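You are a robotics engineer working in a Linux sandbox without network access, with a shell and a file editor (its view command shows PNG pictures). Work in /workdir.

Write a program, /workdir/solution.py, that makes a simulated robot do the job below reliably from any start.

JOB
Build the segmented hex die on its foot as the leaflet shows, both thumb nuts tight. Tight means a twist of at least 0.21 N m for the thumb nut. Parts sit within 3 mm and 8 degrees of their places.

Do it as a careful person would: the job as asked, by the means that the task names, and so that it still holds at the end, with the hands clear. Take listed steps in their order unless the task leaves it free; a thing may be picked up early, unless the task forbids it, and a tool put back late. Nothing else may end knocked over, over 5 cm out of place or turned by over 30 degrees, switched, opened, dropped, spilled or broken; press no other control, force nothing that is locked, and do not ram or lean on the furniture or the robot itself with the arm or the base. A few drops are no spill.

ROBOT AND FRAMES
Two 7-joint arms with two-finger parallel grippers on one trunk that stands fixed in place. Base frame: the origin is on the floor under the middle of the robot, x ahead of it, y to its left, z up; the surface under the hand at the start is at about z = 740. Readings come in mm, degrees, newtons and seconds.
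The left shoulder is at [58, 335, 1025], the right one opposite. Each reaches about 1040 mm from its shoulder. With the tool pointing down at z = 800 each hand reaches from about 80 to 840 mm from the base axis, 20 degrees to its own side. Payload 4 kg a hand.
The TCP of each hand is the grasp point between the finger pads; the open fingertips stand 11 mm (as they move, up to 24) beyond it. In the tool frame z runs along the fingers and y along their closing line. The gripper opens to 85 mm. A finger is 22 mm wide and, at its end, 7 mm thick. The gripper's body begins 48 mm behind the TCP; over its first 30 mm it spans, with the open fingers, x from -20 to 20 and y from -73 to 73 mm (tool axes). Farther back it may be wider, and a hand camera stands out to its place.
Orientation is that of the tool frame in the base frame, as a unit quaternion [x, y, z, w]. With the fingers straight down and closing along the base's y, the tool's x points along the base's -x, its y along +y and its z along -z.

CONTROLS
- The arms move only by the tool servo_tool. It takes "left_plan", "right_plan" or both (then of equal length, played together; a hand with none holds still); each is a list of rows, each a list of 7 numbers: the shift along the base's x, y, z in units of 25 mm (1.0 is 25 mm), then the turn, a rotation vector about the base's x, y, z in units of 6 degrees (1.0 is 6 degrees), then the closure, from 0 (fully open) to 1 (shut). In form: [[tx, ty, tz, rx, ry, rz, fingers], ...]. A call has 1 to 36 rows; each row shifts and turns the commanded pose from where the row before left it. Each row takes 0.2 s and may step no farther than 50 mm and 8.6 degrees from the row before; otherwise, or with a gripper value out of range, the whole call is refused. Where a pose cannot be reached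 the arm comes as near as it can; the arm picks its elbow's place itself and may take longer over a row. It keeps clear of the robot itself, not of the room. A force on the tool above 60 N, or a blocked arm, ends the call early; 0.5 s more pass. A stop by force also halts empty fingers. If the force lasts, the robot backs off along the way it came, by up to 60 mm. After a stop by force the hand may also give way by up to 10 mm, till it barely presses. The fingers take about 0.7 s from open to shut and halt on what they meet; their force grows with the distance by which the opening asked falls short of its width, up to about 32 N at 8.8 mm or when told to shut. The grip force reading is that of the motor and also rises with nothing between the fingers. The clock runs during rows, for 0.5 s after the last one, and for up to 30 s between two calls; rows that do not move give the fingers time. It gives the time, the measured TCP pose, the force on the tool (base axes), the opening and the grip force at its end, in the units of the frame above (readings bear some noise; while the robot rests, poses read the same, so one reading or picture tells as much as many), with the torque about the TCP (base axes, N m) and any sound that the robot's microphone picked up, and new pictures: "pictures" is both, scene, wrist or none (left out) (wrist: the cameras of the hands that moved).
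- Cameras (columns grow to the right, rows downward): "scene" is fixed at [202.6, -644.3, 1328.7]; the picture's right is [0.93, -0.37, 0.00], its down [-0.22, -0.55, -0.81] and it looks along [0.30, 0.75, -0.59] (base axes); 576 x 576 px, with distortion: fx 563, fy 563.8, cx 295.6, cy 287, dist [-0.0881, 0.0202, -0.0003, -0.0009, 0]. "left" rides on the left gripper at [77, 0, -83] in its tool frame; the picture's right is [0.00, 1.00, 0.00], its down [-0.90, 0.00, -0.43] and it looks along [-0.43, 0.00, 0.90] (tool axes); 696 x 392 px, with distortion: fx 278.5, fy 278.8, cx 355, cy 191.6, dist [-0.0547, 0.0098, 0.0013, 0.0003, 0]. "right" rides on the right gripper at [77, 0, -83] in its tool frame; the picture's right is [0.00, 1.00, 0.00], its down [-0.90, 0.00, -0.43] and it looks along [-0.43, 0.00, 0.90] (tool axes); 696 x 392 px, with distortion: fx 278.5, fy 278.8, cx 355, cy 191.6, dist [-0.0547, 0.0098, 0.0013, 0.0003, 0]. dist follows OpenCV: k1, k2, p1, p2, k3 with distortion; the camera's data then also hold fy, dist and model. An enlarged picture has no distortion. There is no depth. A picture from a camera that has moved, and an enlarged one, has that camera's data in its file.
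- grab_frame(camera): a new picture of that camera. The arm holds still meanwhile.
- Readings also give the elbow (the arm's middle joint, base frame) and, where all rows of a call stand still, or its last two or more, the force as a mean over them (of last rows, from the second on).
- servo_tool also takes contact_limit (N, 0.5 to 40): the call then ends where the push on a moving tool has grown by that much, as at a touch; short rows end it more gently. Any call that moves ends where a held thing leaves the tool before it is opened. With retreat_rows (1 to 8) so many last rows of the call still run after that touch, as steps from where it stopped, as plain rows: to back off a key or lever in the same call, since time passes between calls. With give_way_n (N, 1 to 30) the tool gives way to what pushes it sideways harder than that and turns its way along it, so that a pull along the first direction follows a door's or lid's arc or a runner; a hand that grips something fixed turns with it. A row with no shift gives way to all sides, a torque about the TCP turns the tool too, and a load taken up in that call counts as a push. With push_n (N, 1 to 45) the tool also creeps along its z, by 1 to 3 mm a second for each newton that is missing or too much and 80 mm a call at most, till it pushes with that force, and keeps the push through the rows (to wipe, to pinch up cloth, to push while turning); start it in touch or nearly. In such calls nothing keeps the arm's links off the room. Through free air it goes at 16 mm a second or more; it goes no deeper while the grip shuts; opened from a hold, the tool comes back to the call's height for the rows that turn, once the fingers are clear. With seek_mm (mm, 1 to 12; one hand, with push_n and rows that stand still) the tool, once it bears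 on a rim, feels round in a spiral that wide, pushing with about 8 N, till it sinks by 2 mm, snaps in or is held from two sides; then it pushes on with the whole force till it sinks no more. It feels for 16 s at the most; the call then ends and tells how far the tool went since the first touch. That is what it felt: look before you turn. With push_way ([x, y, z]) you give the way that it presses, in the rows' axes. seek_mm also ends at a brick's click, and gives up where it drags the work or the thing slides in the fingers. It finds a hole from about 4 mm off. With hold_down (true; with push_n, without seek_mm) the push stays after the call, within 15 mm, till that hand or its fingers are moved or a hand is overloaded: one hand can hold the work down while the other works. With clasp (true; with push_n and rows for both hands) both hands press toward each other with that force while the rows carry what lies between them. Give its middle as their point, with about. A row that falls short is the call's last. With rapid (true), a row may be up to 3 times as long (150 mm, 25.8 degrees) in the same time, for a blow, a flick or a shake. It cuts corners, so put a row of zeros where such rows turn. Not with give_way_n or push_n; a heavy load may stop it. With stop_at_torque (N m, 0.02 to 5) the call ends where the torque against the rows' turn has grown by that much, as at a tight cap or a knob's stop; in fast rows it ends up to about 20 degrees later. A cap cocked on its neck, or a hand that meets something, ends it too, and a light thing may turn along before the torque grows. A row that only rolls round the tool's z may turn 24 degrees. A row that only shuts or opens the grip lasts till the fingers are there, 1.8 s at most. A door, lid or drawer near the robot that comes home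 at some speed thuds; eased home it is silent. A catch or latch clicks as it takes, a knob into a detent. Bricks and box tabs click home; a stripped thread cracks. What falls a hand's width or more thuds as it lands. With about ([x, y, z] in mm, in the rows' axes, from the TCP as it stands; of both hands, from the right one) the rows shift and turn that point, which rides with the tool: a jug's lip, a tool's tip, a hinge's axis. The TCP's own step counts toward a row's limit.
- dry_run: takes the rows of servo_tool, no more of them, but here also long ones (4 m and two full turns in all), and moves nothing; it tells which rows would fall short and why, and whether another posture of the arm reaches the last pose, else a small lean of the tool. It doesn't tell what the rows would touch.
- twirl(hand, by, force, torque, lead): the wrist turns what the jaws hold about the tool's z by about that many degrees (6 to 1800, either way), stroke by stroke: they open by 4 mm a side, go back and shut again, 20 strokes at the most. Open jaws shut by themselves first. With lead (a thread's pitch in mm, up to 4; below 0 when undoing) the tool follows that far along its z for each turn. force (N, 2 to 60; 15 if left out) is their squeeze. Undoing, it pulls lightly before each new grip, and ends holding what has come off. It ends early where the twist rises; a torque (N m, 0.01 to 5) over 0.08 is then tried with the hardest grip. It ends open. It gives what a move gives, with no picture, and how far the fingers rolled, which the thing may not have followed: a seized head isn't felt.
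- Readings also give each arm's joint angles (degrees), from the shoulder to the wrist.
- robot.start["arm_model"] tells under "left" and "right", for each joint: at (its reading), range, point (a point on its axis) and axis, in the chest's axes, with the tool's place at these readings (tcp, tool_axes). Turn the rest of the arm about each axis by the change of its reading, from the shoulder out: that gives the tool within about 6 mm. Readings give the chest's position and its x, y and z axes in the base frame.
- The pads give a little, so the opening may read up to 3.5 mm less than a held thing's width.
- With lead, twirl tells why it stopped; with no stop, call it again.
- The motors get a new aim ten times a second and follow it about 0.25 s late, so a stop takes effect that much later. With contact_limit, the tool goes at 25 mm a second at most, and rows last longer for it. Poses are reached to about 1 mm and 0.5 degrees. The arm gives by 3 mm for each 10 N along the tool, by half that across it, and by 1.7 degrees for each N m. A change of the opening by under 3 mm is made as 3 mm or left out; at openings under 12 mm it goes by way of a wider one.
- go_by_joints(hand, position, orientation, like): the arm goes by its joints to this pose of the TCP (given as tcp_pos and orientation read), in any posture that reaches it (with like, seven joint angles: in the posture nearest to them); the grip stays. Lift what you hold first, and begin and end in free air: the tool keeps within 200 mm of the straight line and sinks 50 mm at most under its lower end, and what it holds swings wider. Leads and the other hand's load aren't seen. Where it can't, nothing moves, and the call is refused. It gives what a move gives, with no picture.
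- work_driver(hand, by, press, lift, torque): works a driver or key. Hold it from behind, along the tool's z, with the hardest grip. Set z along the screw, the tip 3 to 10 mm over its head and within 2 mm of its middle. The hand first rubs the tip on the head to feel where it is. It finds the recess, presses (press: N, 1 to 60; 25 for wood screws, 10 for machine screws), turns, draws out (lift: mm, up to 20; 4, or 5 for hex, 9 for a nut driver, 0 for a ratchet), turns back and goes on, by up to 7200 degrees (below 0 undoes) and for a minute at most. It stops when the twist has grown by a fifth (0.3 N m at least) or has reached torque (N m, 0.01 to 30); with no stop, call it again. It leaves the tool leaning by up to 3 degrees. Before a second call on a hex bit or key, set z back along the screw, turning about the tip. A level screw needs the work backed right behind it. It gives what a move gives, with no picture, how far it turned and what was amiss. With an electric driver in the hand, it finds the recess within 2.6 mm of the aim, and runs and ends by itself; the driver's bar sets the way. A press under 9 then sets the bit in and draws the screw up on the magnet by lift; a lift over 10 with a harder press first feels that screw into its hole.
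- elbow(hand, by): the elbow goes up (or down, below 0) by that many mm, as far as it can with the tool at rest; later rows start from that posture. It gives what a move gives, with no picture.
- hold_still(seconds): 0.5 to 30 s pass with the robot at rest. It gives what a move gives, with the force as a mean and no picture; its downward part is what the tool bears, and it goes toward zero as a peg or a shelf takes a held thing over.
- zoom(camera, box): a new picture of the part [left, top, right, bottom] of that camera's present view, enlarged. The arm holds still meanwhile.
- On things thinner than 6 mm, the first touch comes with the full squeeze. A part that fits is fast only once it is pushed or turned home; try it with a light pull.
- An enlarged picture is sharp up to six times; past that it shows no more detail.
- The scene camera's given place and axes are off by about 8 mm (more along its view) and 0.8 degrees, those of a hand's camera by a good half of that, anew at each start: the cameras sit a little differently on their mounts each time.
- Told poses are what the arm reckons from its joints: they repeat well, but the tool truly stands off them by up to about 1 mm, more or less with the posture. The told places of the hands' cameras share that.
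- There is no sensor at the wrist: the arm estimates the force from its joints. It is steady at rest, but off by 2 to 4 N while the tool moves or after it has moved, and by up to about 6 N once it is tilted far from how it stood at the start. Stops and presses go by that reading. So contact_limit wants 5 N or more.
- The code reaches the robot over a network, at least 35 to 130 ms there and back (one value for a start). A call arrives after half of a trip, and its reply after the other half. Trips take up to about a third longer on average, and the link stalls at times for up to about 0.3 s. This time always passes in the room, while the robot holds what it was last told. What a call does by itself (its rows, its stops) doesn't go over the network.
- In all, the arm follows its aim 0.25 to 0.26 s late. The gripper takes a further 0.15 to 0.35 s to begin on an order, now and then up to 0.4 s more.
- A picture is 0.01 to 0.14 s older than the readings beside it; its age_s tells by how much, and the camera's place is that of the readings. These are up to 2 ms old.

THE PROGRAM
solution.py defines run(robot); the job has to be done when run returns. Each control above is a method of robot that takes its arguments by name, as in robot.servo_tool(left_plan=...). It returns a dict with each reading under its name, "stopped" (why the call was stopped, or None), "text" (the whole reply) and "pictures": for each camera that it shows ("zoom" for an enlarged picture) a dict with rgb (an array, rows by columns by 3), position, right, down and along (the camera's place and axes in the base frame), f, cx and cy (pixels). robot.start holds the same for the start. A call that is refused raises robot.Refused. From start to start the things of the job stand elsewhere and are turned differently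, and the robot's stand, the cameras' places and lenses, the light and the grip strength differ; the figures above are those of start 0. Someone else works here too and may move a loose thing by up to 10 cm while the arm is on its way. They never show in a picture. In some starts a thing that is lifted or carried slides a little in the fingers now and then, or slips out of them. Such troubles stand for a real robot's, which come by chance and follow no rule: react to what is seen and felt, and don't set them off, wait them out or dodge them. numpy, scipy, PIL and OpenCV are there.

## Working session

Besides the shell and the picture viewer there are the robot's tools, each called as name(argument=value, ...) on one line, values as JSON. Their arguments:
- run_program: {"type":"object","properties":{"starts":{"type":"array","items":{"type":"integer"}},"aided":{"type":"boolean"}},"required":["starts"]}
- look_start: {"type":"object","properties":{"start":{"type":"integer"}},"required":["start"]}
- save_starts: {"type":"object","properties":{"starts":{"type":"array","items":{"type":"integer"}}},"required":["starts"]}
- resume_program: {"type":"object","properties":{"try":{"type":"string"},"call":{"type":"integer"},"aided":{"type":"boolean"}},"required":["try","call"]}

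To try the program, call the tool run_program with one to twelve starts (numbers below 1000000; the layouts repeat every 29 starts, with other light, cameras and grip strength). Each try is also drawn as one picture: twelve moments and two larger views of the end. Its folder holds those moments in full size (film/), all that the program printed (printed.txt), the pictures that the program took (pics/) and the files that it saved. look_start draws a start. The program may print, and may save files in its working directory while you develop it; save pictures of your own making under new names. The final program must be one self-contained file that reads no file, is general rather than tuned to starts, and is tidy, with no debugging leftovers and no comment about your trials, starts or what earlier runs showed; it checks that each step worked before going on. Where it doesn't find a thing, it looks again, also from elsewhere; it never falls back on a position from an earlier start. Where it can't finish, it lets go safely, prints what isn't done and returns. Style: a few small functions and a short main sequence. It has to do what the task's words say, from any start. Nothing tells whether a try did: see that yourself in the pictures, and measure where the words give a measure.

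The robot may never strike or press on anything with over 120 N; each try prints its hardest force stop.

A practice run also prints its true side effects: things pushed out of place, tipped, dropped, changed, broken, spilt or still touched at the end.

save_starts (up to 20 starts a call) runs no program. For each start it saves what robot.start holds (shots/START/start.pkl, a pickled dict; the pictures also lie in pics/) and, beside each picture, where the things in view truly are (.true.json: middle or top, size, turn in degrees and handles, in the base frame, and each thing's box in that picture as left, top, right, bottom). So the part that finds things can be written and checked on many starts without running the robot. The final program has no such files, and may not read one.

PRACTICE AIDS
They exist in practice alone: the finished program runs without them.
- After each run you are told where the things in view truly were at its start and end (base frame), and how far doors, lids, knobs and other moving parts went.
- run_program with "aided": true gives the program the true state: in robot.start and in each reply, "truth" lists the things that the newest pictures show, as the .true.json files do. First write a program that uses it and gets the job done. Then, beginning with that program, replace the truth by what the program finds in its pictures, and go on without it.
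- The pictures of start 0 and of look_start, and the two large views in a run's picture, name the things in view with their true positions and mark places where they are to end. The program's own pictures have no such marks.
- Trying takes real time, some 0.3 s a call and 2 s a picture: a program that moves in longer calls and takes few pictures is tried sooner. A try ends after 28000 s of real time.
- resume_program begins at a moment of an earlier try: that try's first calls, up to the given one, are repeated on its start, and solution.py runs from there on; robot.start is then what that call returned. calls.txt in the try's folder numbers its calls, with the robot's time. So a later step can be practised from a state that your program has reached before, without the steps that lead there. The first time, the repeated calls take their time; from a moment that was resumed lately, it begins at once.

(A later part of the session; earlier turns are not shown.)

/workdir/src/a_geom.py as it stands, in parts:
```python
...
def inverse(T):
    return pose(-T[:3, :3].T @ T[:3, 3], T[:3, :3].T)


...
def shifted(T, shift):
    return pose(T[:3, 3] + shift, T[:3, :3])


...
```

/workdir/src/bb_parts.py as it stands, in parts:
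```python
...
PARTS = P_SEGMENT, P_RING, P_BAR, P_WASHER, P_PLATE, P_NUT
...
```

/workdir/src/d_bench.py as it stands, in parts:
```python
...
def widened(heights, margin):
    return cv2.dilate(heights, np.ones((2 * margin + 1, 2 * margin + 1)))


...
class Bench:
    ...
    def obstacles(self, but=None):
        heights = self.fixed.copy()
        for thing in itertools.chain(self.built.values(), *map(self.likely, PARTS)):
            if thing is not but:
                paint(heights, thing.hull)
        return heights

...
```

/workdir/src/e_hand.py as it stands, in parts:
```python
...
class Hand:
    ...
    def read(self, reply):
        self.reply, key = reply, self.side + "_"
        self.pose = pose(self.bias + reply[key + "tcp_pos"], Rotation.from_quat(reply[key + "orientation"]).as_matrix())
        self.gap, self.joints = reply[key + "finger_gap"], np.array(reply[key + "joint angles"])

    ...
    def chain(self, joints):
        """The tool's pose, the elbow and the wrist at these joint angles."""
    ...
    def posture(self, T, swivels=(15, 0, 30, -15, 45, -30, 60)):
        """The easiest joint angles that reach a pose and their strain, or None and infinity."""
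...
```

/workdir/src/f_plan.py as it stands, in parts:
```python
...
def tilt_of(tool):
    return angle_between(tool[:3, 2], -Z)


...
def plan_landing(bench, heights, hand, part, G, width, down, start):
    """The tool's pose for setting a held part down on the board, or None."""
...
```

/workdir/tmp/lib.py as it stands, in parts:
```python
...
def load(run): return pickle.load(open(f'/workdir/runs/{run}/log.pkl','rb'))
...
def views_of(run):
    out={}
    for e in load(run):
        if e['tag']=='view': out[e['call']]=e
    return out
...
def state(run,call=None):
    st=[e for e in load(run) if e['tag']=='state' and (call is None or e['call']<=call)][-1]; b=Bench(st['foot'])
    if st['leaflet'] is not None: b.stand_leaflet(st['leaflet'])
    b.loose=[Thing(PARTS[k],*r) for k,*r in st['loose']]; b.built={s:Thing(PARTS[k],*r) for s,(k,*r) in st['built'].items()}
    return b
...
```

```bash
cd /workdir && ls runs/009_start5 | head -80; for s in 1 5 8; do echo "== $s"; cut -c1-260 runs/009_start$s/printed.txt | tail -42; done
```

```text
calls.txt
d0067_lastlook.jpg
d0073_load.jpg
d0077_load.jpg
d0089_lastlook.jpg
d0094_load.jpg
d0099_load.jpg
d0111_lastlook.jpg
d0116_load.jpg
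d0121_load.jpg
d0134_lastlook.jpg
d0139_load.jpg
d0144_foot.jpg
d0144_load.jpg
d0155_sits.jpg
film
film.png
log.pkl
pics
printed.txt
solution.py
trace.txt
== 1
[43] leaflet 0.82 [661.01 -72.73 873.96]
[64] survey ((ate 0.59 [492 159 766]) (ing 0.64 [408 237 765]) (her 0.73 [ 300 -107  757]) (nut 0.65 [512   5 760]) (her 0.45 [404 -40 777]) (nut 0.64 [264  96 752]) (bar 0.61 [318  47 782]) (ent 0.67 [295 -17 772]) (ent 0.60 [564 -41 749]) (ent 0.65 [ 249 -30
== call 64 step 0 clock 165.0 real 551 cpu 67
[68] close segment 0.75 [ 249.07 -302.09  747.14] [-1.    0.03 -0.  ] (right 12.70 ([-0. -0. -1.] [-1.   -0.03  0.  ]) False)
[71] last look (54.95 0.55) [ 0.75  0.31 -0.01]
[74] gripped 23.70 23.70 [-0.32 -0.02 -0.15] 35.00
[76] load 0.68 [ 0.6  -0.28 -0.55] [-0.16 -0.02  0.09] (77.23 42.11 40.87 28.37)
[77] REFUSED go_by_joints it found no way there; nothing moved
Trying again: go_by_joints was refused: it found no way there; nothing moved.
[77] REFUSED go_by_joints it found no way there; nothing moved
Traceback (most recent call last):
  File "solution.py", line 1490, in run
    try: _run(Proxy(robot))
         ~~~~^^^^^^^^^^^^^^
  File "solution.py", line 1433, in run
    assemble(bench, hands)
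    ~~~~~~~~^^^^^^^^^^^^^^
  File "solution.py", line 1426, in assemble
    recover(bench, hands)
    ~~~~~~~^^^^^^^^^^^^^^
  File "solution.py", line 1407, in recover
    return set_down(bench, hand, [-Z])
  File "solution.py", line 1270, in set_down
    travel(hand, shifted(tool, 22 * Z), heights)
    ~~~~~~^^^^^^^^^^^^^^^^^^^^^^^^^^^^^^^^^^^^^^
  File "solution.py", line 1051, in travel
    swing(hand, goal, heights)
    ~~~~~^^^^^^^^^^^^^^^^^^^^^
  File "solution.py", line 1038, in swing
    hand.jump(end, joints)
    ~~~~~~~~~^^^^^^^^^^^^^
  File "solution.py", line 780, in jump
    stopped = self.call("go_by_joints", T, hand=self.side, position=(T[:3, 3] - self.bias).tolist(),
  File "solution.py", line 712, in call
    raise Trouble(f"{control} was refused: {refusal}") from None
<run_path>.Trouble: go_by_joints was refused: it found no way there; nothing moved

end real 600 cpu 70 calls 77
== 5
Trying again: go_by_joints was refused: it found no way there; nothing moved.
[77] load 0.13 [-0.86  0.09 16.95] [ 0.45 31.1  -0.3 ] (-25.71 -14.48 -17.75 -16.48)
[79] landed [ 0.55 -0.08  0.02] [ 518.85 -350.23  769.78] 70.00
== call 81 step 0 clock 241.0 real 581 cpu 64
[86] close hex bar 0.80 [ 388.37 -256.85  749.83] [ 1.    0.01 -0.  ] (right 12.34 ([-0. -0. -1.] [-1.   -0.01 -0.  ]) False)
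[89] last look (139.70 0.72) [0.45 0.04 0.48]
[92] gripped 23.10 23.10 [ 0.31 -0.08 -0.66] 25.00
[94] load 0.80 [ 0.77 -0.17 -1.16] [-0.11 -0.15 -0.02] (160.75 139.92 140.51 140.36)
[99] load 0.83 [-0.1  -0.04  0.2 ] [0.08 0.15 0.04] (170.11 147.80 147.58 147.95)
[101] landed [0.54 0.31 1.33] [ 518.84 -270.23  781.78] 64.99
== call 103 step 0 clock 301.8 real 668 cpu 67
[108] close thumb nut 0.64 [ 694.13 -256.53  752.43] [-0.84  0.01 -0.54] (right 12.91 ([-0. -0. -1.] [-0.84 -0.   -0.54]) False)
[111] last look (106.41 0.66) [0.13 0.23 0.03]
[114] gripped 27.50 27.40 [ 0.08  0.07 -0.34] 7.88
[116] load 0.67 [ 0.91 -0.14 -0.45] [-0.03  0.57  0.01] (126.66 52.31 40.96 52.61)
[121] load 0.67 [-0.19 -0.05  0.11] [-0.05  0.51 -0.16] (127.23 33.07 34.18 37.60)
[123] landed [ 0.04 -0.21  0.94] [ 662.82 -110.21  759.78] 63.93
== call 125 step 0 clock 350.7 real 744 cpu 69
[131] close segment 0.71 [ 522.75 -349.7   769.78] [ 0. -0. -1.] (right 0.64 () False)
[134] last look (89.57 0.76) [-0.3   0.21  0.14]
[137] gripped 13.60 13.60 [ 0.13 -0.16 -0.47] 0.00
[139] load 0.80 [ 0.45 -0.23 -0.02] [ 0.08 -0.1  -0.06] (95.71 83.22 83.16 55.69)
[144] load 0.79 [ 0.25  0.01 -0.55] [-0.08 -0.35 -0.15] (93.17 5.34 4.89 3.75)
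[144] foot [-0.2   0.2   0.06] (759.61 0.72)
[148] lowered segment [ 0.05 -0.15  0.82] tips 23.63
[155] sits segment 0.75 [-0.44  0.03 -0.04] 0.33
== call 155 step 1 clock 411.4 real 826 cpu 70
Traceback (most recent call last):
  File "solution.py", line 1490, in run
    try: _run(Proxy(robot))
         ~~~~^^^^^^^^^^^^^^
  File "solution.py", line 1433, in run
    assemble(bench, hands)
    ~~~~~~~~^^^^^^^^^^^^^^
  File "solution.py", line 1418, in assemble
    step = snapshot(bench, hands, step)  #D
  File "solution.py", line 1455, in snapshot
    if time.time()-T0>CAP: raise SystemError('time cap')
                           ^^^^^^^^^^^^^^^^^^^^^^^^^^^^^
SystemError: time cap

end real 826 cpu 70 calls 155
== 8
== call 110 step 0 clock 260.4 real 699 cpu 72
[115] close segment 0.68 [ 563.97 -267.56  760.71] [-0.48  0.88 -0.  ] (right 13.47 ([-0. -0. -1.] [-0.48 -0.88  0.  ]) True)
[118] last look (83.84 0.69) [-0.2 -0.  -0.2]
[122] gripped 17.20 17.90 [-0.07  0.2  -4.05] 25.00
[124] load 0.19 [-9.15 -0.07 -8.98] [ 0.2  10.67 -0.08] (-26.35 -11.69 -11.55 -6.57)
[130] load 0.19 [-0.15  0.32 10.66] [-0.14 25.61  1.25] (-22.30 -7.98 -11.56 -16.72)
[132] landed [0.02 0.08 0.69] [ 509.28 -308.69  770.08] 65.00
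== call 134 step 0 clock 305.8 real 767 cpu 74
[139] close thumb nut 0.60 [289.87  80.24 748.08] [-0. -0.  1.] (left 15.65 ([-1.  0.  0.] [-0. -0.  1.]) False)
[142] last look (69.30 0.49) [ 0.74 -0.07  0.11]
[145] gripped 28.10 27.40 [ 0.04  0.16 -0.46] 35.00
[147] load 0.53 [ 1.4  -0.05 -1.53] [ 0.12  0.16 -0.11] (79.12 65.94 64.41 43.08)
Trying again: there is no way to set the thumb nut down.
Traceback (most recent call last):
  File "solution.py", line 1422, in assemble
    advance(bench, hands, step)
    ~~~~~~~^^^^^^^^^^^^^^^^^^^^
  File "solution.py", line 1393, in advance
    return set_down(bench, hand, move.downs)
  File "solution.py", line 1268, in set_down
    raise Trouble(f"there is no way to set the {load.part.name} down")
<run_path>.Trouble: there is no way to set the thumb nut down

During handling of the above exception, another exception occurred:

Traceback (most recent call last):
  File "solution.py", line 1490, in run
    try: _run(Proxy(robot))
         ~~~~^^^^^^^^^^^^^^
  File "solution.py", line 1433, in run
    assemble(bench, hands)
    ~~~~~~~~^^^^^^^^^^^^^^
  File "solution.py", line 1426, in assemble
    recover(bench, hands)
    ~~~~~~~^^^^^^^^^^^^^^
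  File "solution.py", line 1407, in recover
    return set_down(bench, hand, [-Z])
  File "solution.py", line 1268, in set_down
    raise Trouble(f"there is no way to set the {load.part.name} down")
<run_path>.Trouble: there is no way to set the thumb nut down

end real 801 cpu 76 calls 147
```

View /workdir/start0/pics/000_scene.png

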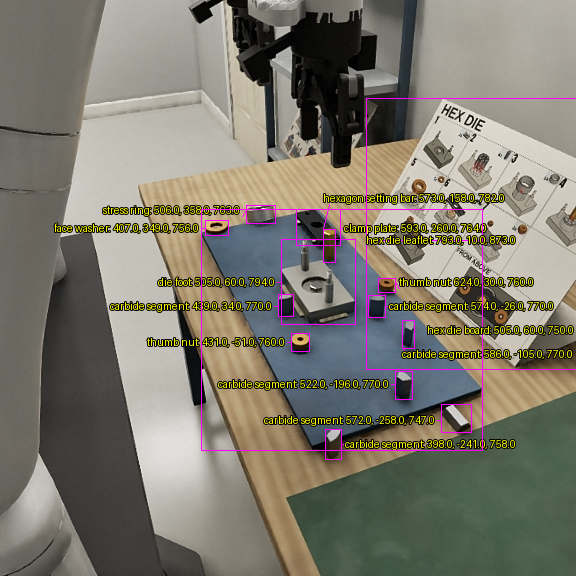

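```bash
cd /workdir && tail -8 runs/009_start1/trace.txt | cut -c1-300; echo; tail -8 runs/009_start1/calls.txt | cut -c1-600; echo; grep -n -B3 -A3 -i "refus" runs/009_start5/calls.txt | cut -c1-500; sed -n '/^6[7-9] /,/^80 /p' runs/009_start5/trace.txt | cut -c1-250; head -20 runs/009_start5/printed.txt | cut -c1-250
```

```text
67 go_by_joints r rows1 d[0 0 0] c0.00 {'position': [269.4685659541161, -267.1550110065796, 897.1259035471472]} -> [269.1, -267.0, 897.0] F[1.0, -1.4, 2.3] gap85.1 
69 go_by_joints r rows1 d[0 0 0] c0.00 {'position': [259.8744212738133, -301.4909025474784, 811.5458608896124]} -> [259.8, -301.6, 811.9] F[-1.6, 2.2, 3.4] gap85.1 
70 servo_tool r rows1 d[0. 0. 0.] c0.63 {} -> [259.7, -301.6, 811.2] F[-2.3, 1.3, 1.1] gap32.0 
72 servo_tool r rows1 d[  0.75   0.31 -15.  ] c0.63 {} -> [260.1, -301.3, 796.4] F[-0.4, 2.1, 3.7] gap32.0 
73 servo_tool r rows8 d[  0.  -0. -30.] c0.63 {'contact_limit': 10} -> [260.4, -301.2, 766.3] F[-0.6, 2.1, 5.1] gap32.0 
74 servo_tool r rows1 d[0. 0. 0.] c1.00 {} -> [260.3, -301.2, 766.4] F[-0.8, 1.5, 5.0] gap23.7 
75 servo_tool r rows6 d[ 0.  0. 45.] c1.00 {} -> [260.3, -301.3, 811.8] F[-1.0, -0.1, 0.1] gap23.7 
77 servo_tool r rows2 d[ 0.    0.   25.33] c1.00 {} -> [260.6, -301.5, 836.6] F[-1.7, 1.1, 0.2] gap23.7 

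70 193.2 s servo_tool
71 193.5 s zoom
72 194.6 s servo_tool
73 197.0 s servo_tool
74 198.6 s servo_tool
75 200.7 s servo_tool
76 201.1 s zoom
77 202.8 s servo_tool

68 servo_tool r rows1 d[ -0.07   0.15 -15.  ] c0.63 {} -> [613.8, -421.7, 796.6] F[0.1, -2.1, -1.0] gap31.6 
69 servo_tool r rows8 d[  0.   0. -30.] c0.63 {'contact_limit': 10} -> [613.3, -421.6, 765.5] F[1.7, 0.8, -3.4] gap31.6 
70 servo_tool r rows3 d[ 0.  0. -5.] c0.63 {'contact_limit': 6} -> [613.8, -422.0, 765.5] F[1.5, 0.2, -2.4] gap31.6 stopped in row 3 (right hand): the force on the tool changed by as much as was asked; the commanded pose now lies on the row's line, a
71 servo_tool r rows1 d[0. 0. 0.] c1.00 {} -> [614.5, -422.0, 768.8] F[-1.5, -1.2, 2.6] gap21.8 
72 servo_tool r rows6 d[ 0.  0. 45.] c1.00 {} -> [613.3, -421.9, 810.7] F[0.3, 0.4, -2.0] gap20.7 
74 servo_tool r rows2 d[ 0.    0.   31.68] c1.00 {} -> [613.6, -422.3, 841.7] F[0.3, -1.6, -2.6] gap20.7 
75 servo_tool r rows2 d[ 0.  0. 35.] c1.00 {} -> [613.2, -421.9, 877.3] F[-0.7, -0.2, -1.9] gap20.7 
76 go_by_joints r rows1 d[0 0 0] c0.00 {'position': [518.8512549250962, -372.5173240683193, 807.1825370450978]} -> [518.7, -372.3, 807.3] F[4.4, 1.1, -3.7] gap20.7 
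78 servo_tool r rows1 d[  0.  -0. -10.] c1.00 {} -> [519.1, -372.5, 797.2] F[5.8, 0.8, -2.3] gap20.7 
79 servo_tool r rows8 d[  0.   0. -16.] c1.00 {'contact_limit': 6} -> [519.4, -372.6, 785.2] F[3.1, 1.0, -0.7] gap20.7 stopped in row 8 (right hand): the force on the tool changed by as much as was asked; the commanded pose now lies on the row's line
80 servo_tool r rows1 d[0. 0. 0.] c0.64 {} -> [519.4, -372.6, 785.3] F[3.1, 0.9, -1.1] gap30.9 
[39] leaflet 0.85 [832.51 -93.01 872.66]
[60] survey ((ate 0.60 [642 110 764]) (ing 0.53 [410 110 759]) (her 0.66 [495 186 756]) (bar 0.75 [ 388 -257  750]) (ent 0.70 [ 615 -407  747]) (nut 0.59 [661 -46 760]) (nut 0.63 [ 693 -257  753]) (ent 0.67 [ 584 -366  770]) (ent 0.68 [ 645 -294  770
== call 60 step 0 clock 165.1 real 485 cpu 60
[64] close segment 0.83 [ 615.21 -406.74  746.51] [1.   0.08 0.  ] (right 14.86 ([-0. -0. -1.] [ 1.   -0.08 -0.  ]) True)
[67] last look (129.63 0.87) [-0.07  0.15  0.15]
[71] gripped 21.80 23.70 [ 0.83 -0.02  2.32] 20.00
[73] load 0.23 [ 6.11 -0.15 12.4 ] [-0.52 31.62 -0.05] (-28.05 -3.83 -2.48 -5.34)
[75] REFUSED go_by_joints it found no way there; nothing moved
Trying again: go_by_joints was refused: it found no way there; nothing moved.
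[77] load 0.13 [-0.86  0.09 16.95] [ 0.45 31.1  -0.3 ] (-25.71 -14.48 -17.75 -16.48)
[79] landed [ 0.55 -0.08  0.02] [ 518.85 -350.23  769.78] 70.00
== call 81 step 0 clock 241.0 real 581 cpu 64
[86] close hex bar 0.80 [ 388.37 -256.85  749.83] [ 1.    0.01 -0.  ] (right 12.34 ([-0. -0. -1.] [-1.   -0.01 -0.  ]) False)
[89] last look (139.70 0.72) [0.45 0.04 0.48]
[92] gripped 23.10 23.10 [ 0.31 -0.08 -0.66] 25.00
[94] load 0.80 [ 0.77 -0.17 -1.16] [-0.11 -0.15 -0.02] (160.75 139.92 140.51 140.36)
[99] load 0.83 [-0.1  -0.04  0.2 ] [0.08 0.15 0.04] (170.11 147.80 147.58 147.95)
[101] landed [0.54 0.31 1.33] [ 518.84 -270.23  781.78] 64.99
== call 103 step 0 clock 301.8 real 668 cpu 67
[108] close thumb nut 0.64 [ 694.13 -256.53  752.43] [-0.84  0.01 -0.54] (right 12.91 ([-0. -0. -1.] [-0.84 -0.   -0.54]) False)
```

```bash
cd /workdir && cat > tmp/t10.py <<'E'
exec(open('tmp/lib.py').read())
class Rb: pass
def hands_of(st):
    rb=Rb(); rb.start=pickle.load(open(f'shots/{st}/start.pkl','rb')); H=[Hand(rb,'right'),Hand(rb,'left')]; H[0].other,H[1].other=H[::-1]; return H
for st,call,z in((1,76,836.6),(5,73,877.3)):
    run=f'009_start{st}'; B=state(run,call); H=hands_of(st); h=H[0]; e=views_of(run)[call]
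    tool=e['tool'].copy(); tool[2,3]=z; j0=h.posture(tool)[0]; print(j0, h.limits.T)
    k,lp,w=e['load']; 
    la=plan_landing(B,widened(B.obstacles(),2),h,PARTS[k],inverse(lp),w,-Z,j0)
    g=shifted(la,22*Z); print(g); j1=h.posture(g)[0]; print(j1)
    for b in np.linspace(j0,j1,8): T,el,wr=h.chain(b); print(T[:3,3],'%.0f'%tilt_of(T),el,wr)
E
python tmp/t10.py
```

```text
[-11.41  37.05 -25.04 118.43   9.72  62.74 -17.5 ] [[-175. -126. -175.    2. -175. -117. -175.]
 [ 175.  126.  175.  145.  175.  117.  175.]]
[[  -0.5     0.5    -0.71  331.03]
 [   0.29    0.87    0.41 -269.57]
 [   0.82    0.     -0.57  802.68]
 [   0.      0.      0.      1.  ]]
[-27.94  61.84 -34.39  96.07   2.53  77.32 144.11]
[ 260.56 -301.46  836.6 ] 35 [ 307.05 -385.35 1360.53] [ 437.71 -292.35 1090.22]
[ 269.58 -295.43  831.07] 37 [ 324.45 -400.37 1344.22] [ 457.67 -302.95 1076.74]
[ 278.87 -289.68  825.65] 40 [ 340.   -416.61 1326.7 ] [ 476.54 -315.05 1062.45]
[ 288.51 -284.31  820.44] 43 [ 353.56 -433.88 1308.03] [ 494.21 -328.61 1047.41]
[ 298.51 -279.47  815.5 ] 46 [ 365.04 -451.97 1288.27] [ 510.56 -343.59 1031.63]
[ 308.93 -275.3   810.88] 49 [ 374.36 -470.67 1267.5 ] [ 525.49 -359.91 1015.16]
[ 319.77 -271.94  806.6 ] 52 [ 381.44 -489.76 1245.81] [ 538.87 -377.52  998.02]
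[ 331.03 -269.57  802.68] 55 [ 386.26 -509.01 1223.28] [ 550.59 -396.33  980.21]
[-29.5   47.32 -19.98  72.17  -5.39  65.95 -77.8 ] [[-175. -126. -175.    2. -175. -117. -175.]
 [ 175.  126.  175.  145.  175.  117.  175.]]
[[   0.      1.      0.    518.85]
 [   0.34   -0.      0.94 -372.52]
 [   0.94    0.     -0.34  807.18]
 [   0.      0.      0.      1.  ]]
[-43.87  70.21 -15.66  77.25 -38.99  83.52 145.59]
[ 613.22 -421.76  877.3 ] 20 [ 326.16 -486.52 1310.04] [ 603.99 -526.12 1168.53]
[ 591.18 -414.26  854.05] 26 [ 333.97 -504.31 1291.93] [ 600.28 -550.85 1131.63]
[ 571.35 -405.49  836.12] 33 [ 339.95 -522.26 1272.96] [ 593.47 -574.27 1094.61]
[ 554.34 -396.33  823.07] 41 [ 344.09 -540.2  1253.17] [ 583.7  -596.12 1057.61]
[ 540.5  -387.63  814.35] 48 [ 346.38 -557.97 1232.65] [ 571.15 -616.16 1020.81]
[ 530.03 -380.26  809.3 ] 56 [ 346.83 -575.4  1211.44] [ 556.01 -634.17  984.34]
[ 522.89 -374.99  807.17] 63 [ 345.49 -592.31 1189.63] [ 538.5  -649.96  948.37]
[ 518.85 -372.52  807.18] 70 [ 342.38 -608.56 1167.29] [ 518.85 -663.35  913.04]
```

```bash
cd /workdir && grep -n -B4 -A1 "left the tool" runs/00[4-9]*/trace.txt | cut -c1-260; grep -h "heard" runs/*/trace.txt | sort | uniq -c; grep -H "\] load" runs/00[89]*/printed.txt | awk '{print}' | cut -c6-140 | sed 's/printed.txt//' | head -120
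```

```text
runs/008_start11/trace.txt-55-69 servo_tool r rows1 d[0. 0. 0.] c1.00 {} -> [611.1, -128.8, 807.1] F[0.2, -0.6, 0.4] gap13.7 
runs/008_start11/trace.txt-56-      right joints allow a turn about the tool's z of: [360.0, -50.0]
runs/008_start11/trace.txt-57-70 servo_tool r rows4 d[ 0. -0. 30.] c1.00 {} -> [611.6, -129.3, 837.5] F[-0.1, -0.5, -1.0] gap13.7 
runs/008_start11/trace.txt-58-      right joints allow a turn about the tool's z of: [360.0, -50.0]
runs/008_start11/trace.txt:59:72 servo_tool r rows2 d[ 0.  0. 35.] c1.00 {} -> [611.7, -129.0, 871.9] F[-0.6, -0.7, -0.9] gap0.0 stopped in row 2 (right hand): the held thing left the tool; the commanded pose is now the measured one
runs/008_start11/trace.txt:60:      right joints allow a turn about the tool's z of: [360.0, -50.0] | stopped in row 2 (right hand): the held thing left the tool; the commanded pose is now the measured one
runs/008_start11/trace.txt-61-73 servo_tool r rows1 d[0. 0. 0.] c0.00 {} -> [611.8, -128.9, 872.1] F[-0.7, -0.6, -0.8] gap85.1 
--
runs/009_start0/trace.txt-60-97 servo_tool r rows1 d[0. 0. 0.] c1.00 {} -> [398.0, -241.8, 795.3] F[0.6, -0.3, 0.6] gap13.6 
runs/009_start0/trace.txt-61-98 servo_tool r rows6 d[-0.  0. 45.] c1.00 {} -> [398.3, -241.3, 840.4] F[1.3, -0.1, 0.5] gap13.6 
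runs/009_start0/trace.txt-62-100 servo_tool r rows2 d[ 0.    0.   34.53] c1.00 {} -> [397.6, -240.8, 875.4] F[1.3, -0.7, -1.0] gap13.6 
runs/009_start0/trace.txt-63-101 servo_tool r rows2 d[ 0.  0. 35.] c1.00 {} -> [397.5, -240.8, 909.6] F[1.4, -0.8, -0.6] gap13.6 
runs/009_start0/trace.txt:64:102 go_by_joints r rows1 d[0 0 0] c0.00 {'position': [504.2760091444984, 40.423709919336076, 910.4]} -> [421.5, -215.4, 914.8] F[0.4, 0.5, -0.9] gap0.0 stopped (right hand): the held thing left the tool; the commanded pose is now t
runs/009_start0/trace.txt-65-      heard: thud
      1       heard: thud
008_start11/:[71] load 0.80 [ 0.03  0.02 -0.1 ] [ 0.12 -0.27 -0.21] (96.98 83.75 3.46 83.62)
008_start11/:[107] load 0.78 [-0.12  0.03 -0.58] [ 0.27 -0.    0.26] (92.61 79.78 48.02 79.60)
008_start11/:[111] load 0.75 [-0.03 -0.03  0.18] [ 0.13  0.22 -0.42] (87.07 51.84 51.68 51.83)
008_start11/:[138] load 0.82 [ 0.29 -0.2  -0.52] [ 1.   -0.17 -0.21] (102.78 89.19 89.06 89.22)
008_start11/:[143] load 0.72 [ 0.25 -0.06 -0.3 ] [ 0.12 -0.    0.23] (84.15 45.50 45.64 45.35)
008_start11/:[170] load 0.83 [ 0.15 -0.07 -0.59] [ 0.52 -0.26 -0.61] (106.46 90.88 90.46 90.77)
008_start11/:[174] load 0.78 [-0.12  0.01  0.21] [-0.04  0.13 -0.09] (98.55 82.57 82.72 55.13)
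008_start11/:[202] load 0.79 [-0.19 -0.05 -0.1 ] [ 0.05 -0.16 -0.54] (93.95 80.90 81.77 79.94)
008_start11/:[207] load 0.76 [ 0.06 -0.03 -0.06] [ 0.01 -0.04  0.22] (88.68 74.39 73.46 -2.14)
008_start11/:[234] load 0.81 [-0.15  0.22 -0.13] [-0.72 -0.53  0.04] (97.12 84.24 84.47 84.45)
008_start11/:[239] load 0.68 [-0.4  -0.07  0.79] [-0.09  0.22  0.29] (74.74 35.67 63.06 35.47)
008_start11/:[266] load 0.78 [-0.01  0.27  0.12] [-0.79  0.06 -0.32] (94.34 80.15 80.31 80.26)
008_start11/:[271] load 0.76 [ 0.05 -0.02 -0.26] [-0.1  -0.11  0.01] (91.69 79.80 79.77 79.83)
008_start11/:[299] load 0.75 [ 0.26  0.08 -0.22] [-0.01 -0.02 -0.09] (437.98 44.08 83.92 2.91)
008_start11/:[304] load 0.73 [ 0.01 -0.   -0.04] [ 0.06  0.02 -0.03] (422.23 43.29 75.97 3.65)
008_start11/:[330] load 0.82 [-0.43  0.03 -0.37] [-0.18 -0.52  0.05] (129.30 111.76 111.75 37.22)
008_start11/:[334] load 0.77 [-0.05 -0.02  0.17] [ 0.03  0.13 -0.  ] (118.10 102.53 23.10 102.69)
008_start11/:[360] load 0.74 [ 0.49  0.08 -0.49] [-0.07 -0.52  0.06] (278.88 243.88 243.81 243.53)
008_start11/:[365] load 0.72 [-0.01 -0.01 -0.02] [ 0.14 -0.08 -0.06] (268.83 234.07 234.17 234.14)
008_start11/:[390] load 0.64 [ 0.16  0.09 -0.73] [-0.08 -0.06 -0.1 ] (422.23 289.48 -56.45 366.72)
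008_start11/:[395] load 0.63 [-0.04 -0.03  0.15] [-0.03 -0.15  0.02] (409.54 355.76 356.08 355.66)
008_start11/:[420] load 0.66 [ 0.48  0.09 -0.71] [ 0.07 -0.78  0.09] (116.90 101.46 101.22 101.21)
008_start11/:[425] load 0.60 [-0.12  0.01  0.27] [0.19 0.25 0.07] (97.60 85.29 83.78 83.71)
008_start11/:[456] load 0.64 [ 0.39  0.11 -0.51] [-0.1  -0.74  0.05] (113.89 96.26 5.43 96.49)
008_start11/:[461] load 0.68 [ 0.25 -0.04  1.91] [0.26 0.57 0.03] (124.02 107.62 107.72 107.85)
008_start13/:[75] load 0.69 [ 0.36 -0.04 -0.34] [-0.41  0.02 -0.51] (78.90 66.50 66.21 67.17)
008_start13/:[79] load 0.72 [-0.05  0.09 -0.15] [ 0.   -0.33 -0.15] (83.16 0.45 0.31 -0.19)
008_start13/:[127] load 0.71 [ 0.13 -0.07 -0.58] [-0.08 -0.54 -0.42] (82.97 69.32 69.22 69.16)
008_start13/:[132] load 0.72 [ 0.08  0.07 -0.07] [-0.16  0.1  -0.14] (84.09 70.84 71.73 71.34)
008_start13/:[138] load 0.70 [ 0.03  0.01 -0.07] [0.01 0.01 0.05] (79.25 10.63 13.08 10.58)
008_start13/:[144] load 0.73 [-0.01  0.    0.04] [-0.03  0.01 -0.08] (86.03 72.59 72.67 73.25)
008_start13/:[153] load 0.77 [-0.39 -0.06  0.51] [ 0.15 -0.09  0.17] (93.01 80.27 80.20 80.19)
008_start13/:[195] load 0.65 [-0.17 -0.19  0.06] [-0.06 -0.3  -0.06] (71.25 62.13 62.13 62.18)
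008_start13/:[200] load 0.71 [ 0.35  0.15 -0.64] [-0.04 -0.12 -0.48] (82.69 69.53 70.03 70.68)
008_start13/:[206] load 0.73 [ 0.04 -0.01 -0.03] [0.01 0.08 0.04] (85.57 72.88 44.00 72.21)
008_start13/:[212] load 0.71 [ 0.06  0.06 -0.13] [-0.11 -0.06 -0.01] (82.70 4.93 3.44 12.23)
008_start13/:[222] load 0.73 [-0.16 -0.05  0.06] [ 0.17 -0.31  0.18] (84.85 73.93 73.02 72.80)
008_start13/:[265] load 0.76 [ 0.24  0.09 -0.81] [-0.45 -0.57  0.14] (88.45 73.79 73.92 45.96)
008_start13/:[270] load 0.75 [-0.27  0.02  0.58] [ 0.01  0.3  -0.19] (87.68 7.85 7.84 8.65)
008_start13/:[276] load 0.74 [-0.08 -0.01  0.08] [ 0.02 -0.12 -0.12] (85.83 7.89 7.19 6.18)
008_start13/:[282] load 0.75 [ 0.06 -0.   -0.12] [ 0.04 -0.12  0.1 ] (87.22 21.08 20.58 21.03)
008_start13/:[290] load 0.76 [ 0.08 -0.02 -0.15] [0.06 0.01 0.19] (88.08 74.68 74.30 74.95)
009_start0/:[77] load 0.10 [ 4.11  0.17 18.34] [ 0.15 28.28  0.3 ] (-32.41 -24.99 -21.54 -26.37)
009_start0/:[82] load 0.16 [ 0.42 -0.24 16.57] [-0.57 32.38 -0.14] (-21.16 -11.47 -14.89 -14.76)
009_start0/:[99] load 0.81 [-0.09 -0.48 -0.71] [ 1.25 -0.21 -0.02] (102.69 88.66 88.61 88.73)
009_start0/:[120] load 0.76 [ 0.49  0.17 -0.59] [ 3.62 -0.08 -1.56] (117.24 100.35 100.49 100.45)
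009_start0/:[125] load 0.15 [ 6.55  0.15 12.92] [ 0.37 29.52 -0.04] (-27.19 -16.06 -14.05 -14.07)
009_start0/:[142] load 0.79 [ 0.24 -0.23 -0.88] [ 0.22 -0.08 -0.43] (96.56 81.98 82.29 4.02)
009_start0/:[147] load 0.80 [ 0.    0.05 -0.02] [-0.02 -0.05  0.07] (96.86 82.28 82.37 8.42)
009_start0/:[170] load 0.85 [ 0.09 -0.07 -0.46] [ 0.08 -0.13 -0.04] (104.42 90.17 56.59 2.30)
009_start0/:[175] load 0.76 [-0.13  0.01  0.4 ] [ 0.01  0.14 -0.08] (89.78 1.15 78.19 48.24)
009_start1/:[76] load 0.68 [ 0.6  -0.28 -0.55] [-0.16 -0.02  0.09] (77.23 42.11 40.87 28.37)
009_start11/:[73] load 0.64 [ 0.55  0.05 -0.16] [0.16 0.01 0.09] (428.77 -111.48 -46.23 357.51)
009_start11/:[78] load 0.66 [-0.09 -0.04  0.14] [ 0.16 -0.11 -0.  ] (445.72 234.58 388.79 389.82)
009_start11/:[100] load 0.65 [ 0.24  0.12 -0.32] [-0.44 -0.82 -0.04] (107.49 90.04 6.65 90.28)
009_start11/:[105] load 0.65 [ 0.06 -0.07  0.04] [0.22 0.53 0.08] (107.56 93.96 94.32 94.43)
009_start12/:[76] load 0.06 [-1.2  -0.21 15.9 ] [-0.14 26.13 -0.73] (-35.20 -27.00 -21.94 -21.24)
009_start12/:[81] load 0.13 [-5.97  0.33 13.34] [ 0.74 20.25  0.88] (-28.36 -15.50 -17.70 -14.49)
009_start12/:[102] load 0.77 [ 0.17  0.25 -0.1 ] [ 3.53 -0.31 -2.63] (120.74 105.17 104.97 105.16)
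009_start12/:[106] load 0.80 [-0.28  0.    0.41] [ 0.63  0.25 -0.23] (126.13 110.37 110.40 109.66)
009_start12/:[123] load 0.77 [ 0.35 -0.25 -0.63] [0.03 0.15 0.24] (152.30 131.54 131.20 131.68)
009_start12/:[129] load 0.84 [ 0.05 -0.03 -0.01] [ 0.05  0.13 -0.04] (172.73 149.94 34.97 26.63)
009_start12/:[147] load 0.67 [ 0.33  0.01 -0.47] [0.12 0.56 0.4 ] (129.48 109.50 109.32 110.41)
009_start12/:[151] load 0.66 [ 0.37 -0.03 -0.49] [0.07 0.38 0.09] (126.23 36.34 32.12 98.78)
009_start13/:[77] load 0.53 [-0.14  0.15 -0.02] [ 0.47 -0.3   0.14] (303.93 -85.40 265.14 260.87)
009_start13/:[82] load 0.52 [-0.22 -0.12  0.43] [ 0.21 -0.27  0.07] (288.60 48.70 -77.48 47.35)
009_start13/:[104] load 0.60 [-0.05 -0.01 -0.05] [-0.24 -0.68 -0.04] (91.49 79.37 79.38 79.29)
009_start13/:[109] load 0.58 [ 0.63 -0.05 -0.79] [0.43 0.11 0.01] (88.37 4.17 3.51 76.09)
009_start17/:[72] load 0.72 [-0.21 -0.13 -0.22] [ 0.05 -0.25 -0.12] (81.09 70.79 70.68 71.01)
009_start17/:[76] load 0.84 [-0.18 -0.14  0.32] [0.29 0.37 0.43] (101.86 89.24 89.35 89.38)
009_start17/:[93] load 0.60 [ 0.7  -0.1  -0.35] [0.07 1.   0.19] (112.66 92.77 90.60 92.41)
009_start17/:[95] load 0.56 [ 0.01 -0.06 -0.16] [0.11 0.28 0.24] (97.73 80.77 81.56 81.44)
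009_start17/:[112] load 0.87 [ 0.11  0.04 -0.29] [-0.43 -0.    0.14] (105.11 10.08 9.72 91.29)
009_start17/:[117] load 0.78 [-0.03  0.02 -0.02] [-0.05 -0.09 -0.01] (89.68 4.17 3.99 3.50)
009_start17/:[140] load 0.79 [ 0.16 -0.24 -0.71] [ 0.53 -0.22 -0.29] (91.13 78.60 78.21 11.39)
009_start17/:[144] load 0.79 [-0.22 -0.02  0.3 ] [ 0.04 -0.04  0.14] (91.55 10.66 10.70 -1.04)
009_start5/:[73] load 0.23 [ 6.11 -0.15 12.4 ] [-0.52 31.62 -0.05] (-28.05 -3.83 -2.48 -5.34)
009_start5/:[77] load 0.13 [-0.86  0.09 16.95] [ 0.45 31.1  -0.3 ] (-25.71 -14.48 -17.75 -16.48)
009_start5/:[94] load 0.80 [ 0.77 -0.17 -1.16] [-0.11 -0.15 -0.02] (160.75 139.92 140.51 140.36)
009_start5/:[99] load 0.83 [-0.1  -0.04  0.2 ] [0.08 0.15 0.04] (170.11 147.80 147.58 147.95)
009_start5/:[116] load 0.67 [ 0.91 -0.14 -0.45] [-0.03  0.57  0.01] (126.66 52.31 40.96 52.61)
009_start5/:[121] load 0.67 [-0.19 -0.05  0.11] [-0.05  0.51 -0.16] (127.23 33.07 34.18 37.60)
009_start5/:[139] load 0.80 [ 0.45 -0.23 -0.02] [ 0.08 -0.1  -0.06] (95.71 83.22 83.16 55.69)
009_start5/:[144] load 0.79 [ 0.25  0.01 -0.55] [-0.08 -0.35 -0.15] (93.17 5.34 4.89 3.75)
009_start6/:[77] load 0.61 [ 0.17  0.03 -0.23] [0.32 0.2  0.15] (395.38 340.91 342.19 20.50)
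009_start6/:[82] load 0.60 [-0.12 -0.1   0.26] [ 0.01 -0.25  0.09] (380.35 330.73 330.65 330.73)
009_start6/:[103] load 0.58 [-0.24  0.09  0.07] [-0.25 -0.38  0.06] (89.36 80.36 79.74 79.84)
009_start6/:[108] load 0.59 [ 0.77  0.02 -0.54] [0.06 1.73 0.06] (93.54 81.46 81.77 82.20)
009_start8/:[77] load 0.71 [-0.46 -0.31  0.13] [-4.06 -0.75  0.46] (103.38 89.19 89.34 18.08)
009_start8/:[83] load 0.19 [-7.28 -0.06 13.17] [-0.29 -4.36  0.63] (-26.14 -13.90 -11.00 -11.15)
009_start8/:[104] load 0.14 [1.8  0.3  1.63] [ 0.11 17.09  0.8 ] (-25.28 -20.17 -16.65 -18.98)
009_start8/:[106] load 0.15 [1.13 0.38 2.73] [ 0.2  17.75  0.73] (-26.20 -14.32 -16.23 -18.36)
009_start8/:[124] load 0.19 [-9.15 -0.07 -8.98] [ 0.2  10.67 -0.08] (-26.35 -11.69 -11.55 -6.57)
009_start8/:[130] load 0.19 [-0.15  0.32 10.66] [-0.14 25.61  1.25] (-22.30 -7.98 -11.56 -16.72)
009_start8/:[147] load 0.53 [ 1.4  -0.05 -1.53] [ 0.12  0.16 -0.11] (79.12 65.94 64.41 43.08)
```

```bash
cd /workdir && grep -h "^==" runs/009_start11/printed.txt runs/009_start13/printed.txt runs/009_start6/printed.txt; grep "nut" runs/009_start11/printed.txt | cut -c1-170 | sed -n '1,60p'; grep -A1 twirl runs/008_start11/trace.txt | cut -c1-420
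```

```text
== call 60 step 0 clock 168.2 real 494 cpu 60
== call 87 step 0 clock 241.7 real 591 cpu 62
== call 194 step 0 clock 476.2 real 1033 cpu 64
== call 64 step 0 clock 163.8 real 548 cpu 69
== call 91 step 0 clock 225.2 real 636 cpu 71
== call 199 step 0 clock 456.7 real 1061 cpu 73
== call 64 step 0 clock 185.7 real 579 cpu 69
== call 91 step 0 clock 281.6 real 703 cpu 71
== call 197 step 0 clock 511.1 real 1124 cpu 73
[60] survey ((ate 0.63 [642 262 766]) (ing 0.67 [435 129 765]) (her 0.78 [553 201 757]) (nut 0.73 [628 123 760]) (bar 0.72 [669 -80 782]) (nut 0.68 [534 -54 760]) (ent 0.
[91] close thumb nut 0.58 [628.67 122.28 760.38] [-0.  0. -1.] (left 0.22 () False)
[107] lowered thumb nut [0.16 0.03 7.99] tips 58.68
[112] nut 0 [-0.17  0.34 29.22] (0.20 -0.90 1.70) (0.35 0.00 0.22) 27.50 23.80 -104.70 None (((555.00 110.00 838.00) None))
[113] nut 0 [ 0.93  0.14 28.52] (1.40 0.20 0.40) (0.19 -0.23 0.16) 27.50 23.70 -43.00 None (((555.00 110.00 837.00) None))
[114] nut 0 [ 0.23 -0.46 28.32] (0.20 -1.40 0.00) (-0.04 -0.07 0.18) 27.50 23.80 34.80 None (((555.00 110.00 837.00) None))
[115] nut end 0 [-0.27  0.24 28.02] (0.60 -1.60 -0.30) (0.18 -0.03 0.19) 27.50 24.30 130.40 None ({'name': 'thumb nut', 'centre': [555.0, 110.0, 836.0], 'size': [28.0, 28
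[120] nut 1 [-0.07  0.14 28.52] (-0.70 0.30 1.60) (0.10 -0.06 0.31) 28.10 23.70 -80.50 None (((555.00 110.00 836.00) None))
[121] nut 1 [ 0.13  0.04 27.82] (1.70 -0.80 1.10) (0.26 0.14 0.27) 28.10 23.80 -22.40 None (((555.00 110.00 836.00) None))
[122] nut 1 [ 0.03  0.04 27.62] (-1.80 0.00 0.30) (0.17 -0.21 0.18) 28.10 24.00 55.90 None (((554.00 110.00 836.00) None))
[123] nut end 1 [ 0.13  0.24 27.32] (0.40 -1.60 0.20) (0.36 0.19 0.27) 28.10 23.80 157.10 None ({'name': 'thumb nut', 'centre': [554.0, 110.0, 835.0], 'size': [28.0, 28.0
[128] nut 2 [-0.07 -0.16 27.12] (-1.30 0.60 2.50) (-0.07 -0.31 0.25) 28.10 24.20 -72.90 None (((554.00 110.00 835.00) None))
[129] nut 2 [ 0.03  0.04 26.42] (0.50 -0.30 0.70) (0.17 0.11 0.20) 28.10 23.40 -13.50 None (((554.00 110.00 835.00) None))
[130] nut 2 [-0.07  0.14 26.22] (0.20 -1.90 0.60) (0.33 0.04 0.20) 28.10 24.40 64.60 None (((554.00 110.00 835.00) None))
[131] nut end 2 [ 0.03  0.24 25.92] (1.10 -2.00 -0.90) (0.20 0.16 0.23) 28.10 23.50 160.90 None ({'name': 'thumb nut', 'centre': [554.0, 110.0, 834.0], 'size': [28.0, 28.
[136] nut 3 [-0.27 -0.16 26.32] (-0.20 -1.90 3.10) (0.48 -0.04 0.21) 28.10 24.40 -71.50 None (((554.00 110.00 834.00) None))
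[137] nut 3 [-0.17  0.14 25.32] (0.70 -0.90 1.50) (0.23 0.10 0.40) 28.10 23.90 -11.40 None (((554.00 110.00 834.00) None))
[138] nut 3 [ 0.03  0.14 25.02] (-1.10 -1.30 0.10) (0.24 -0.01 0.12) 28.10 23.70 65.10 None (((554.00 111.00 834.00) None))
[139] nut end 3 [ 0.13  0.14 24.82] (-0.30 -1.10 -0.40) (0.24 -0.05 0.27) 28.10 23.60 161.70 None ({'name': 'thumb nut', 'centre': [554.0, 111.0, 833.0], 'size': [28.0, 2
[144] nut 4 [-0.17 -0.16 24.82] (-0.50 -1.30 -1.60) (0.25 0.03 0.35) 27.50 24.20 -73.00 None (((555.00 111.00 833.00) None))
[145] nut 4 [ 0.13  0.44 24.12] (-1.10 -2.10 -0.60) (0.42 -0.09 0.34) 27.50 24.00 -13.60 None (((555.00 111.00 833.00) None))
[146] nut 4 [ 0.13  0.44 23.82] (0.50 -1.40 0.30) (0.26 0.04 0.28) 27.50 23.70 65.40 None (((555.00 111.00 832.00) None))
[147] nut end 4 [ 0.33  0.44 23.62] (0.70 -1.60 -0.20) (0.19 0.04 0.24) 27.50 23.70 160.20 None ({'name': 'thumb nut', 'centre': [555.0, 111.0, 832.0], 'size': [28.0, 28.
[152] nut 5 [ 0.03 -0.26 24.12] (0.50 -0.70 2.80) (0.25 0.23 0.23) 28.10 24.00 -74.60 None (((555.00 111.00 832.00) None))
[153] nut 5 [-0.37  0.34 23.22] (0.20 -0.50 -0.10) (0.23 0.10 0.22) 28.10 23.20 -16.10 None (((555.00 111.00 832.00) None))
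[154] nut 5 [ 0.03  0.44 22.92] (0.50 -1.90 0.20) (0.27 0.08 0.31) 28.10 23.90 61.70 None (((555.00 111.00 831.00) None))
[155] nut end 5 [ 0.13  0.14 22.72] (0.60 -2.10 0.40) (0.20 -0.09 0.22) 28.10 23.80 161.00 None ({'name': 'thumb nut', 'centre': [555.0, 111.0, 831.0], 'size': [28.0, 28.
[160] nut 6 [ 0.13 -0.36 22.82] (0.40 -0.60 2.40) (0.19 0.13 0.28) 28.10 23.70 -75.90 None (((554.00 111.00 831.00) None))
[161] nut 6 [-0.67  0.54 22.02] (-0.30 -0.20 -0.10) (0.24 -0.02 0.18) 28.10 23.80 -18.30 None (((554.00 111.00 831.00) None))
[162] nut 6 [ 0.23  0.44 21.92] (1.40 1.40 0.00) (0.07 0.01 0.29) 28.10 24.50 60.00 None (((554.00 111.00 830.00) None))
[163] nut end 6 [ 0.33  0.14 22.62] (0.70 0.10 3.10) (0.12 0.01 0.30) 28.10 23.50 161.00 None ({'name': 'thumb nut', 'centre': [554.0, 111.0, 830.0], 'size': [28.0, 28.0,
[168] nut 7 [-0.17 -0.16 22.62] (0.40 -1.40 2.00) (0.30 0.11 0.29) 28.10 23.80 -74.50 None (((554.00 111.00 830.00) None))
[169] nut 7 [ 0.03  0.44 19.92] (1.20 -0.50 -3.10) (0.45 0.10 0.07) 28.10 23.60 -16.20 None (((554.00 111.00 830.00) None))
[170] nut 7 [ 0.13 -0.86 25.02] (-1.00 -2.20 2.30) (0.26 0.00 0.42) 28.10 23.30 61.50 None (((555.00 110.00 830.00) None))
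[171] nut end 7 [ 0.73  0.24 23.92] (1.60 0.60 0.50) (0.28 -0.08 0.40) 28.10 23.00 161.10 None ({'name': 'thumb nut', 'centre': [555.0, 110.0, 830.0], 'size': [28.0, 28.0
[176] nut 8 [ 0.63  0.04 22.42] (2.40 -2.50 1.50) (0.30 0.05 0.40) 27.50 23.90 -70.90 None (((555.00 110.00 830.00) None))
[177] nut 8 [-0.67  0.54 19.92] (0.00 -1.30 0.40) (0.30 0.17 0.38) 27.50 24.00 -11.00 None (((555.00 110.00 830.00) None))
[178] nut 8 [ 0.33 -0.56 22.72] (1.50 0.40 2.80) (0.14 0.23 0.12) 28.10 23.80 67.30 None (((555.00 110.00 830.00) None))
[179] nut end 8 [ 0.13  0.84 21.72] (0.70 1.10 0.80) (0.11 -0.14 0.28) 28.10 23.80 161.70 None ({'name': 'thumb nut', 'centre': [555.0, 110.0, 830.0], 'size': [28.0, 28.0
[184] nut 9 [ 0.33 -0.16 22.62] (3.10 -0.90 1.40) (0.11 -0.15 0.32) 27.50 24.00 -71.70 None (((555.00 110.00 830.00) None))
[185] nut 9 [-0.57  0.44 19.62] (-1.10 0.40 -0.40) (0.36 0.06 0.05) 27.50 24.30 -11.60 None (((555.00 111.00 830.00) None))
[186] nut 9 [ 0.63 -0.46 24.72] (-0.20 0.00 1.10) (0.19 0.05 0.41) 28.10 23.90 65.10 None (((555.00 110.00 830.00) None))
[187] nut end 9 [ 1.03  0.04 23.82] (0.70 -0.20 2.30) (0.33 0.08 0.35) 28.10 23.80 161.20 None ({'name': 'thumb nut', 'centre': [555.0, 110.0, 830.0], 'size': [28.0, 28.0
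[194] sits thumb nut 0.59 [0.24 0.19 0.01] 1.12
430 twirl l rows1 d[0 0 0] c0.00 {'by': 1800, 'force': 15, 'torque': 0.3, 'lead': 1.25} -> [554.0, 110.3, 854.2] F[0.6, -0.9, -1.3] gap41.6 
      fingers rolled: 850.0 | strokes: 6
431 twirl l rows1 d[0 0 0] c0.00 {'by': 1800, 'force': 15, 'torque': 0.3, 'lead': 1.25} -> [554.5, 110.6, 851.6] F[0.6, -0.5, -1.0] gap41.9 
      fingers rolled: 720.0 | strokes: 5
432 twirl l rows1 d[0 0 0] c0.00 {'by': 1800, 'force': 15, 'torque': 0.3, 'lead': 1.25} -> [554.5, 110.7, 848.6] F[0.1, -1.2, 0.2] gap41.9 
      fingers rolled: 654.0 | strokes: 6
433 twirl l rows1 d[0 0 0] c0.00 {'by': 1800, 'force': 15, 'torque': 0.3, 'lead': 1.25} -> [555.2, 110.4, 848.7] F[-1.0, -1.1, 0.0] gap41.6 
      fingers rolled: 790.0 | strokes: 5
434 twirl l rows1 d[0 0 0] c0.00 {'by': 1800, 'force': 15, 'torque': 0.3, 'lead': 1.25} -> [555.0, 110.6, 848.7] F[-0.2, -1.6, -0.2] gap41.6 
      fingers rolled: 540.0 | strokes: 6
435 twirl l rows1 d[0 0 0] c0.00 {'by': 1800, 'force': 15, 'torque': 0.3, 'lead': 1.25} -> [554.2, 111.5, 848.8] F[0.2, -0.9, -1.1] gap41.9 the twist at the wrist rose to the torque asked for
      fingers rolled: 367.0 | strokes: 7 | stopped: the twist at the wrist rose to the torque asked for
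--
466 twirl l rows1 d[0 0 0] c0.00 {'by': 1800, 'force': 15, 'torque': 0.3, 'lead': 1.25} -> [554.2, 11.1, 858.6] F[1.1, -0.8, -0.9] gap41.9 
      fingers rolled: 900.0 | strokes: 6
467 twirl l rows1 d[0 0 0] c0.00 {'by': 1800, 'force': 15, 'torque': 0.3, 'lead': 1.25} -> [554.6, 10.9, 856.8] F[0.9, -0.7, -1.1] gap41.9 
      fingers rolled: 890.0 | strokes: 6
468 twirl l rows1 d[0 0 0] c0.00 {'by': 1800, 'force': 15, 'torque': 0.3, 'lead': 1.25} -> [554.3, 10.5, 857.3] F[0.6, -0.1, -0.5] gap41.9 
      fingers rolled: 603.0 | strokes: 8
469 twirl l rows1 d[0 0 0] c0.00 {'by': 1800, 'force': 15, 'torque': 0.3, 'lead': 1.25} -> [554.6, 10.7, 857.9] F[0.9, -0.7, -0.2] gap41.9 
      fingers rolled: 414.0 | strokes: 7
470 twirl l rows1 d[0 0 0] c0.00 {'by': 1800, 'force': 15, 'torque': 0.3, 'lead': 1.25} -> [554.0, 10.4, 858.3] F[2.0, -1.2, -0.8] gap41.9 
      fingers rolled: 545.0 | strokes: 7
471 twirl l rows1 d[0 0 0] c0.00 {'by': 1800, 'force': 15, 'torque': 0.3, 'lead': 1.25} -> [555.4, 9.1, 864.4] F[1.4, 0.1, -1.0] gap41.9 it turns too hard, or the strokes slip, at about 0.13 N m
      fingers rolled: 440.0 | strokes: 5 | stopped: it turns too hard, or the strokes slip, at about 0.13 N m
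```

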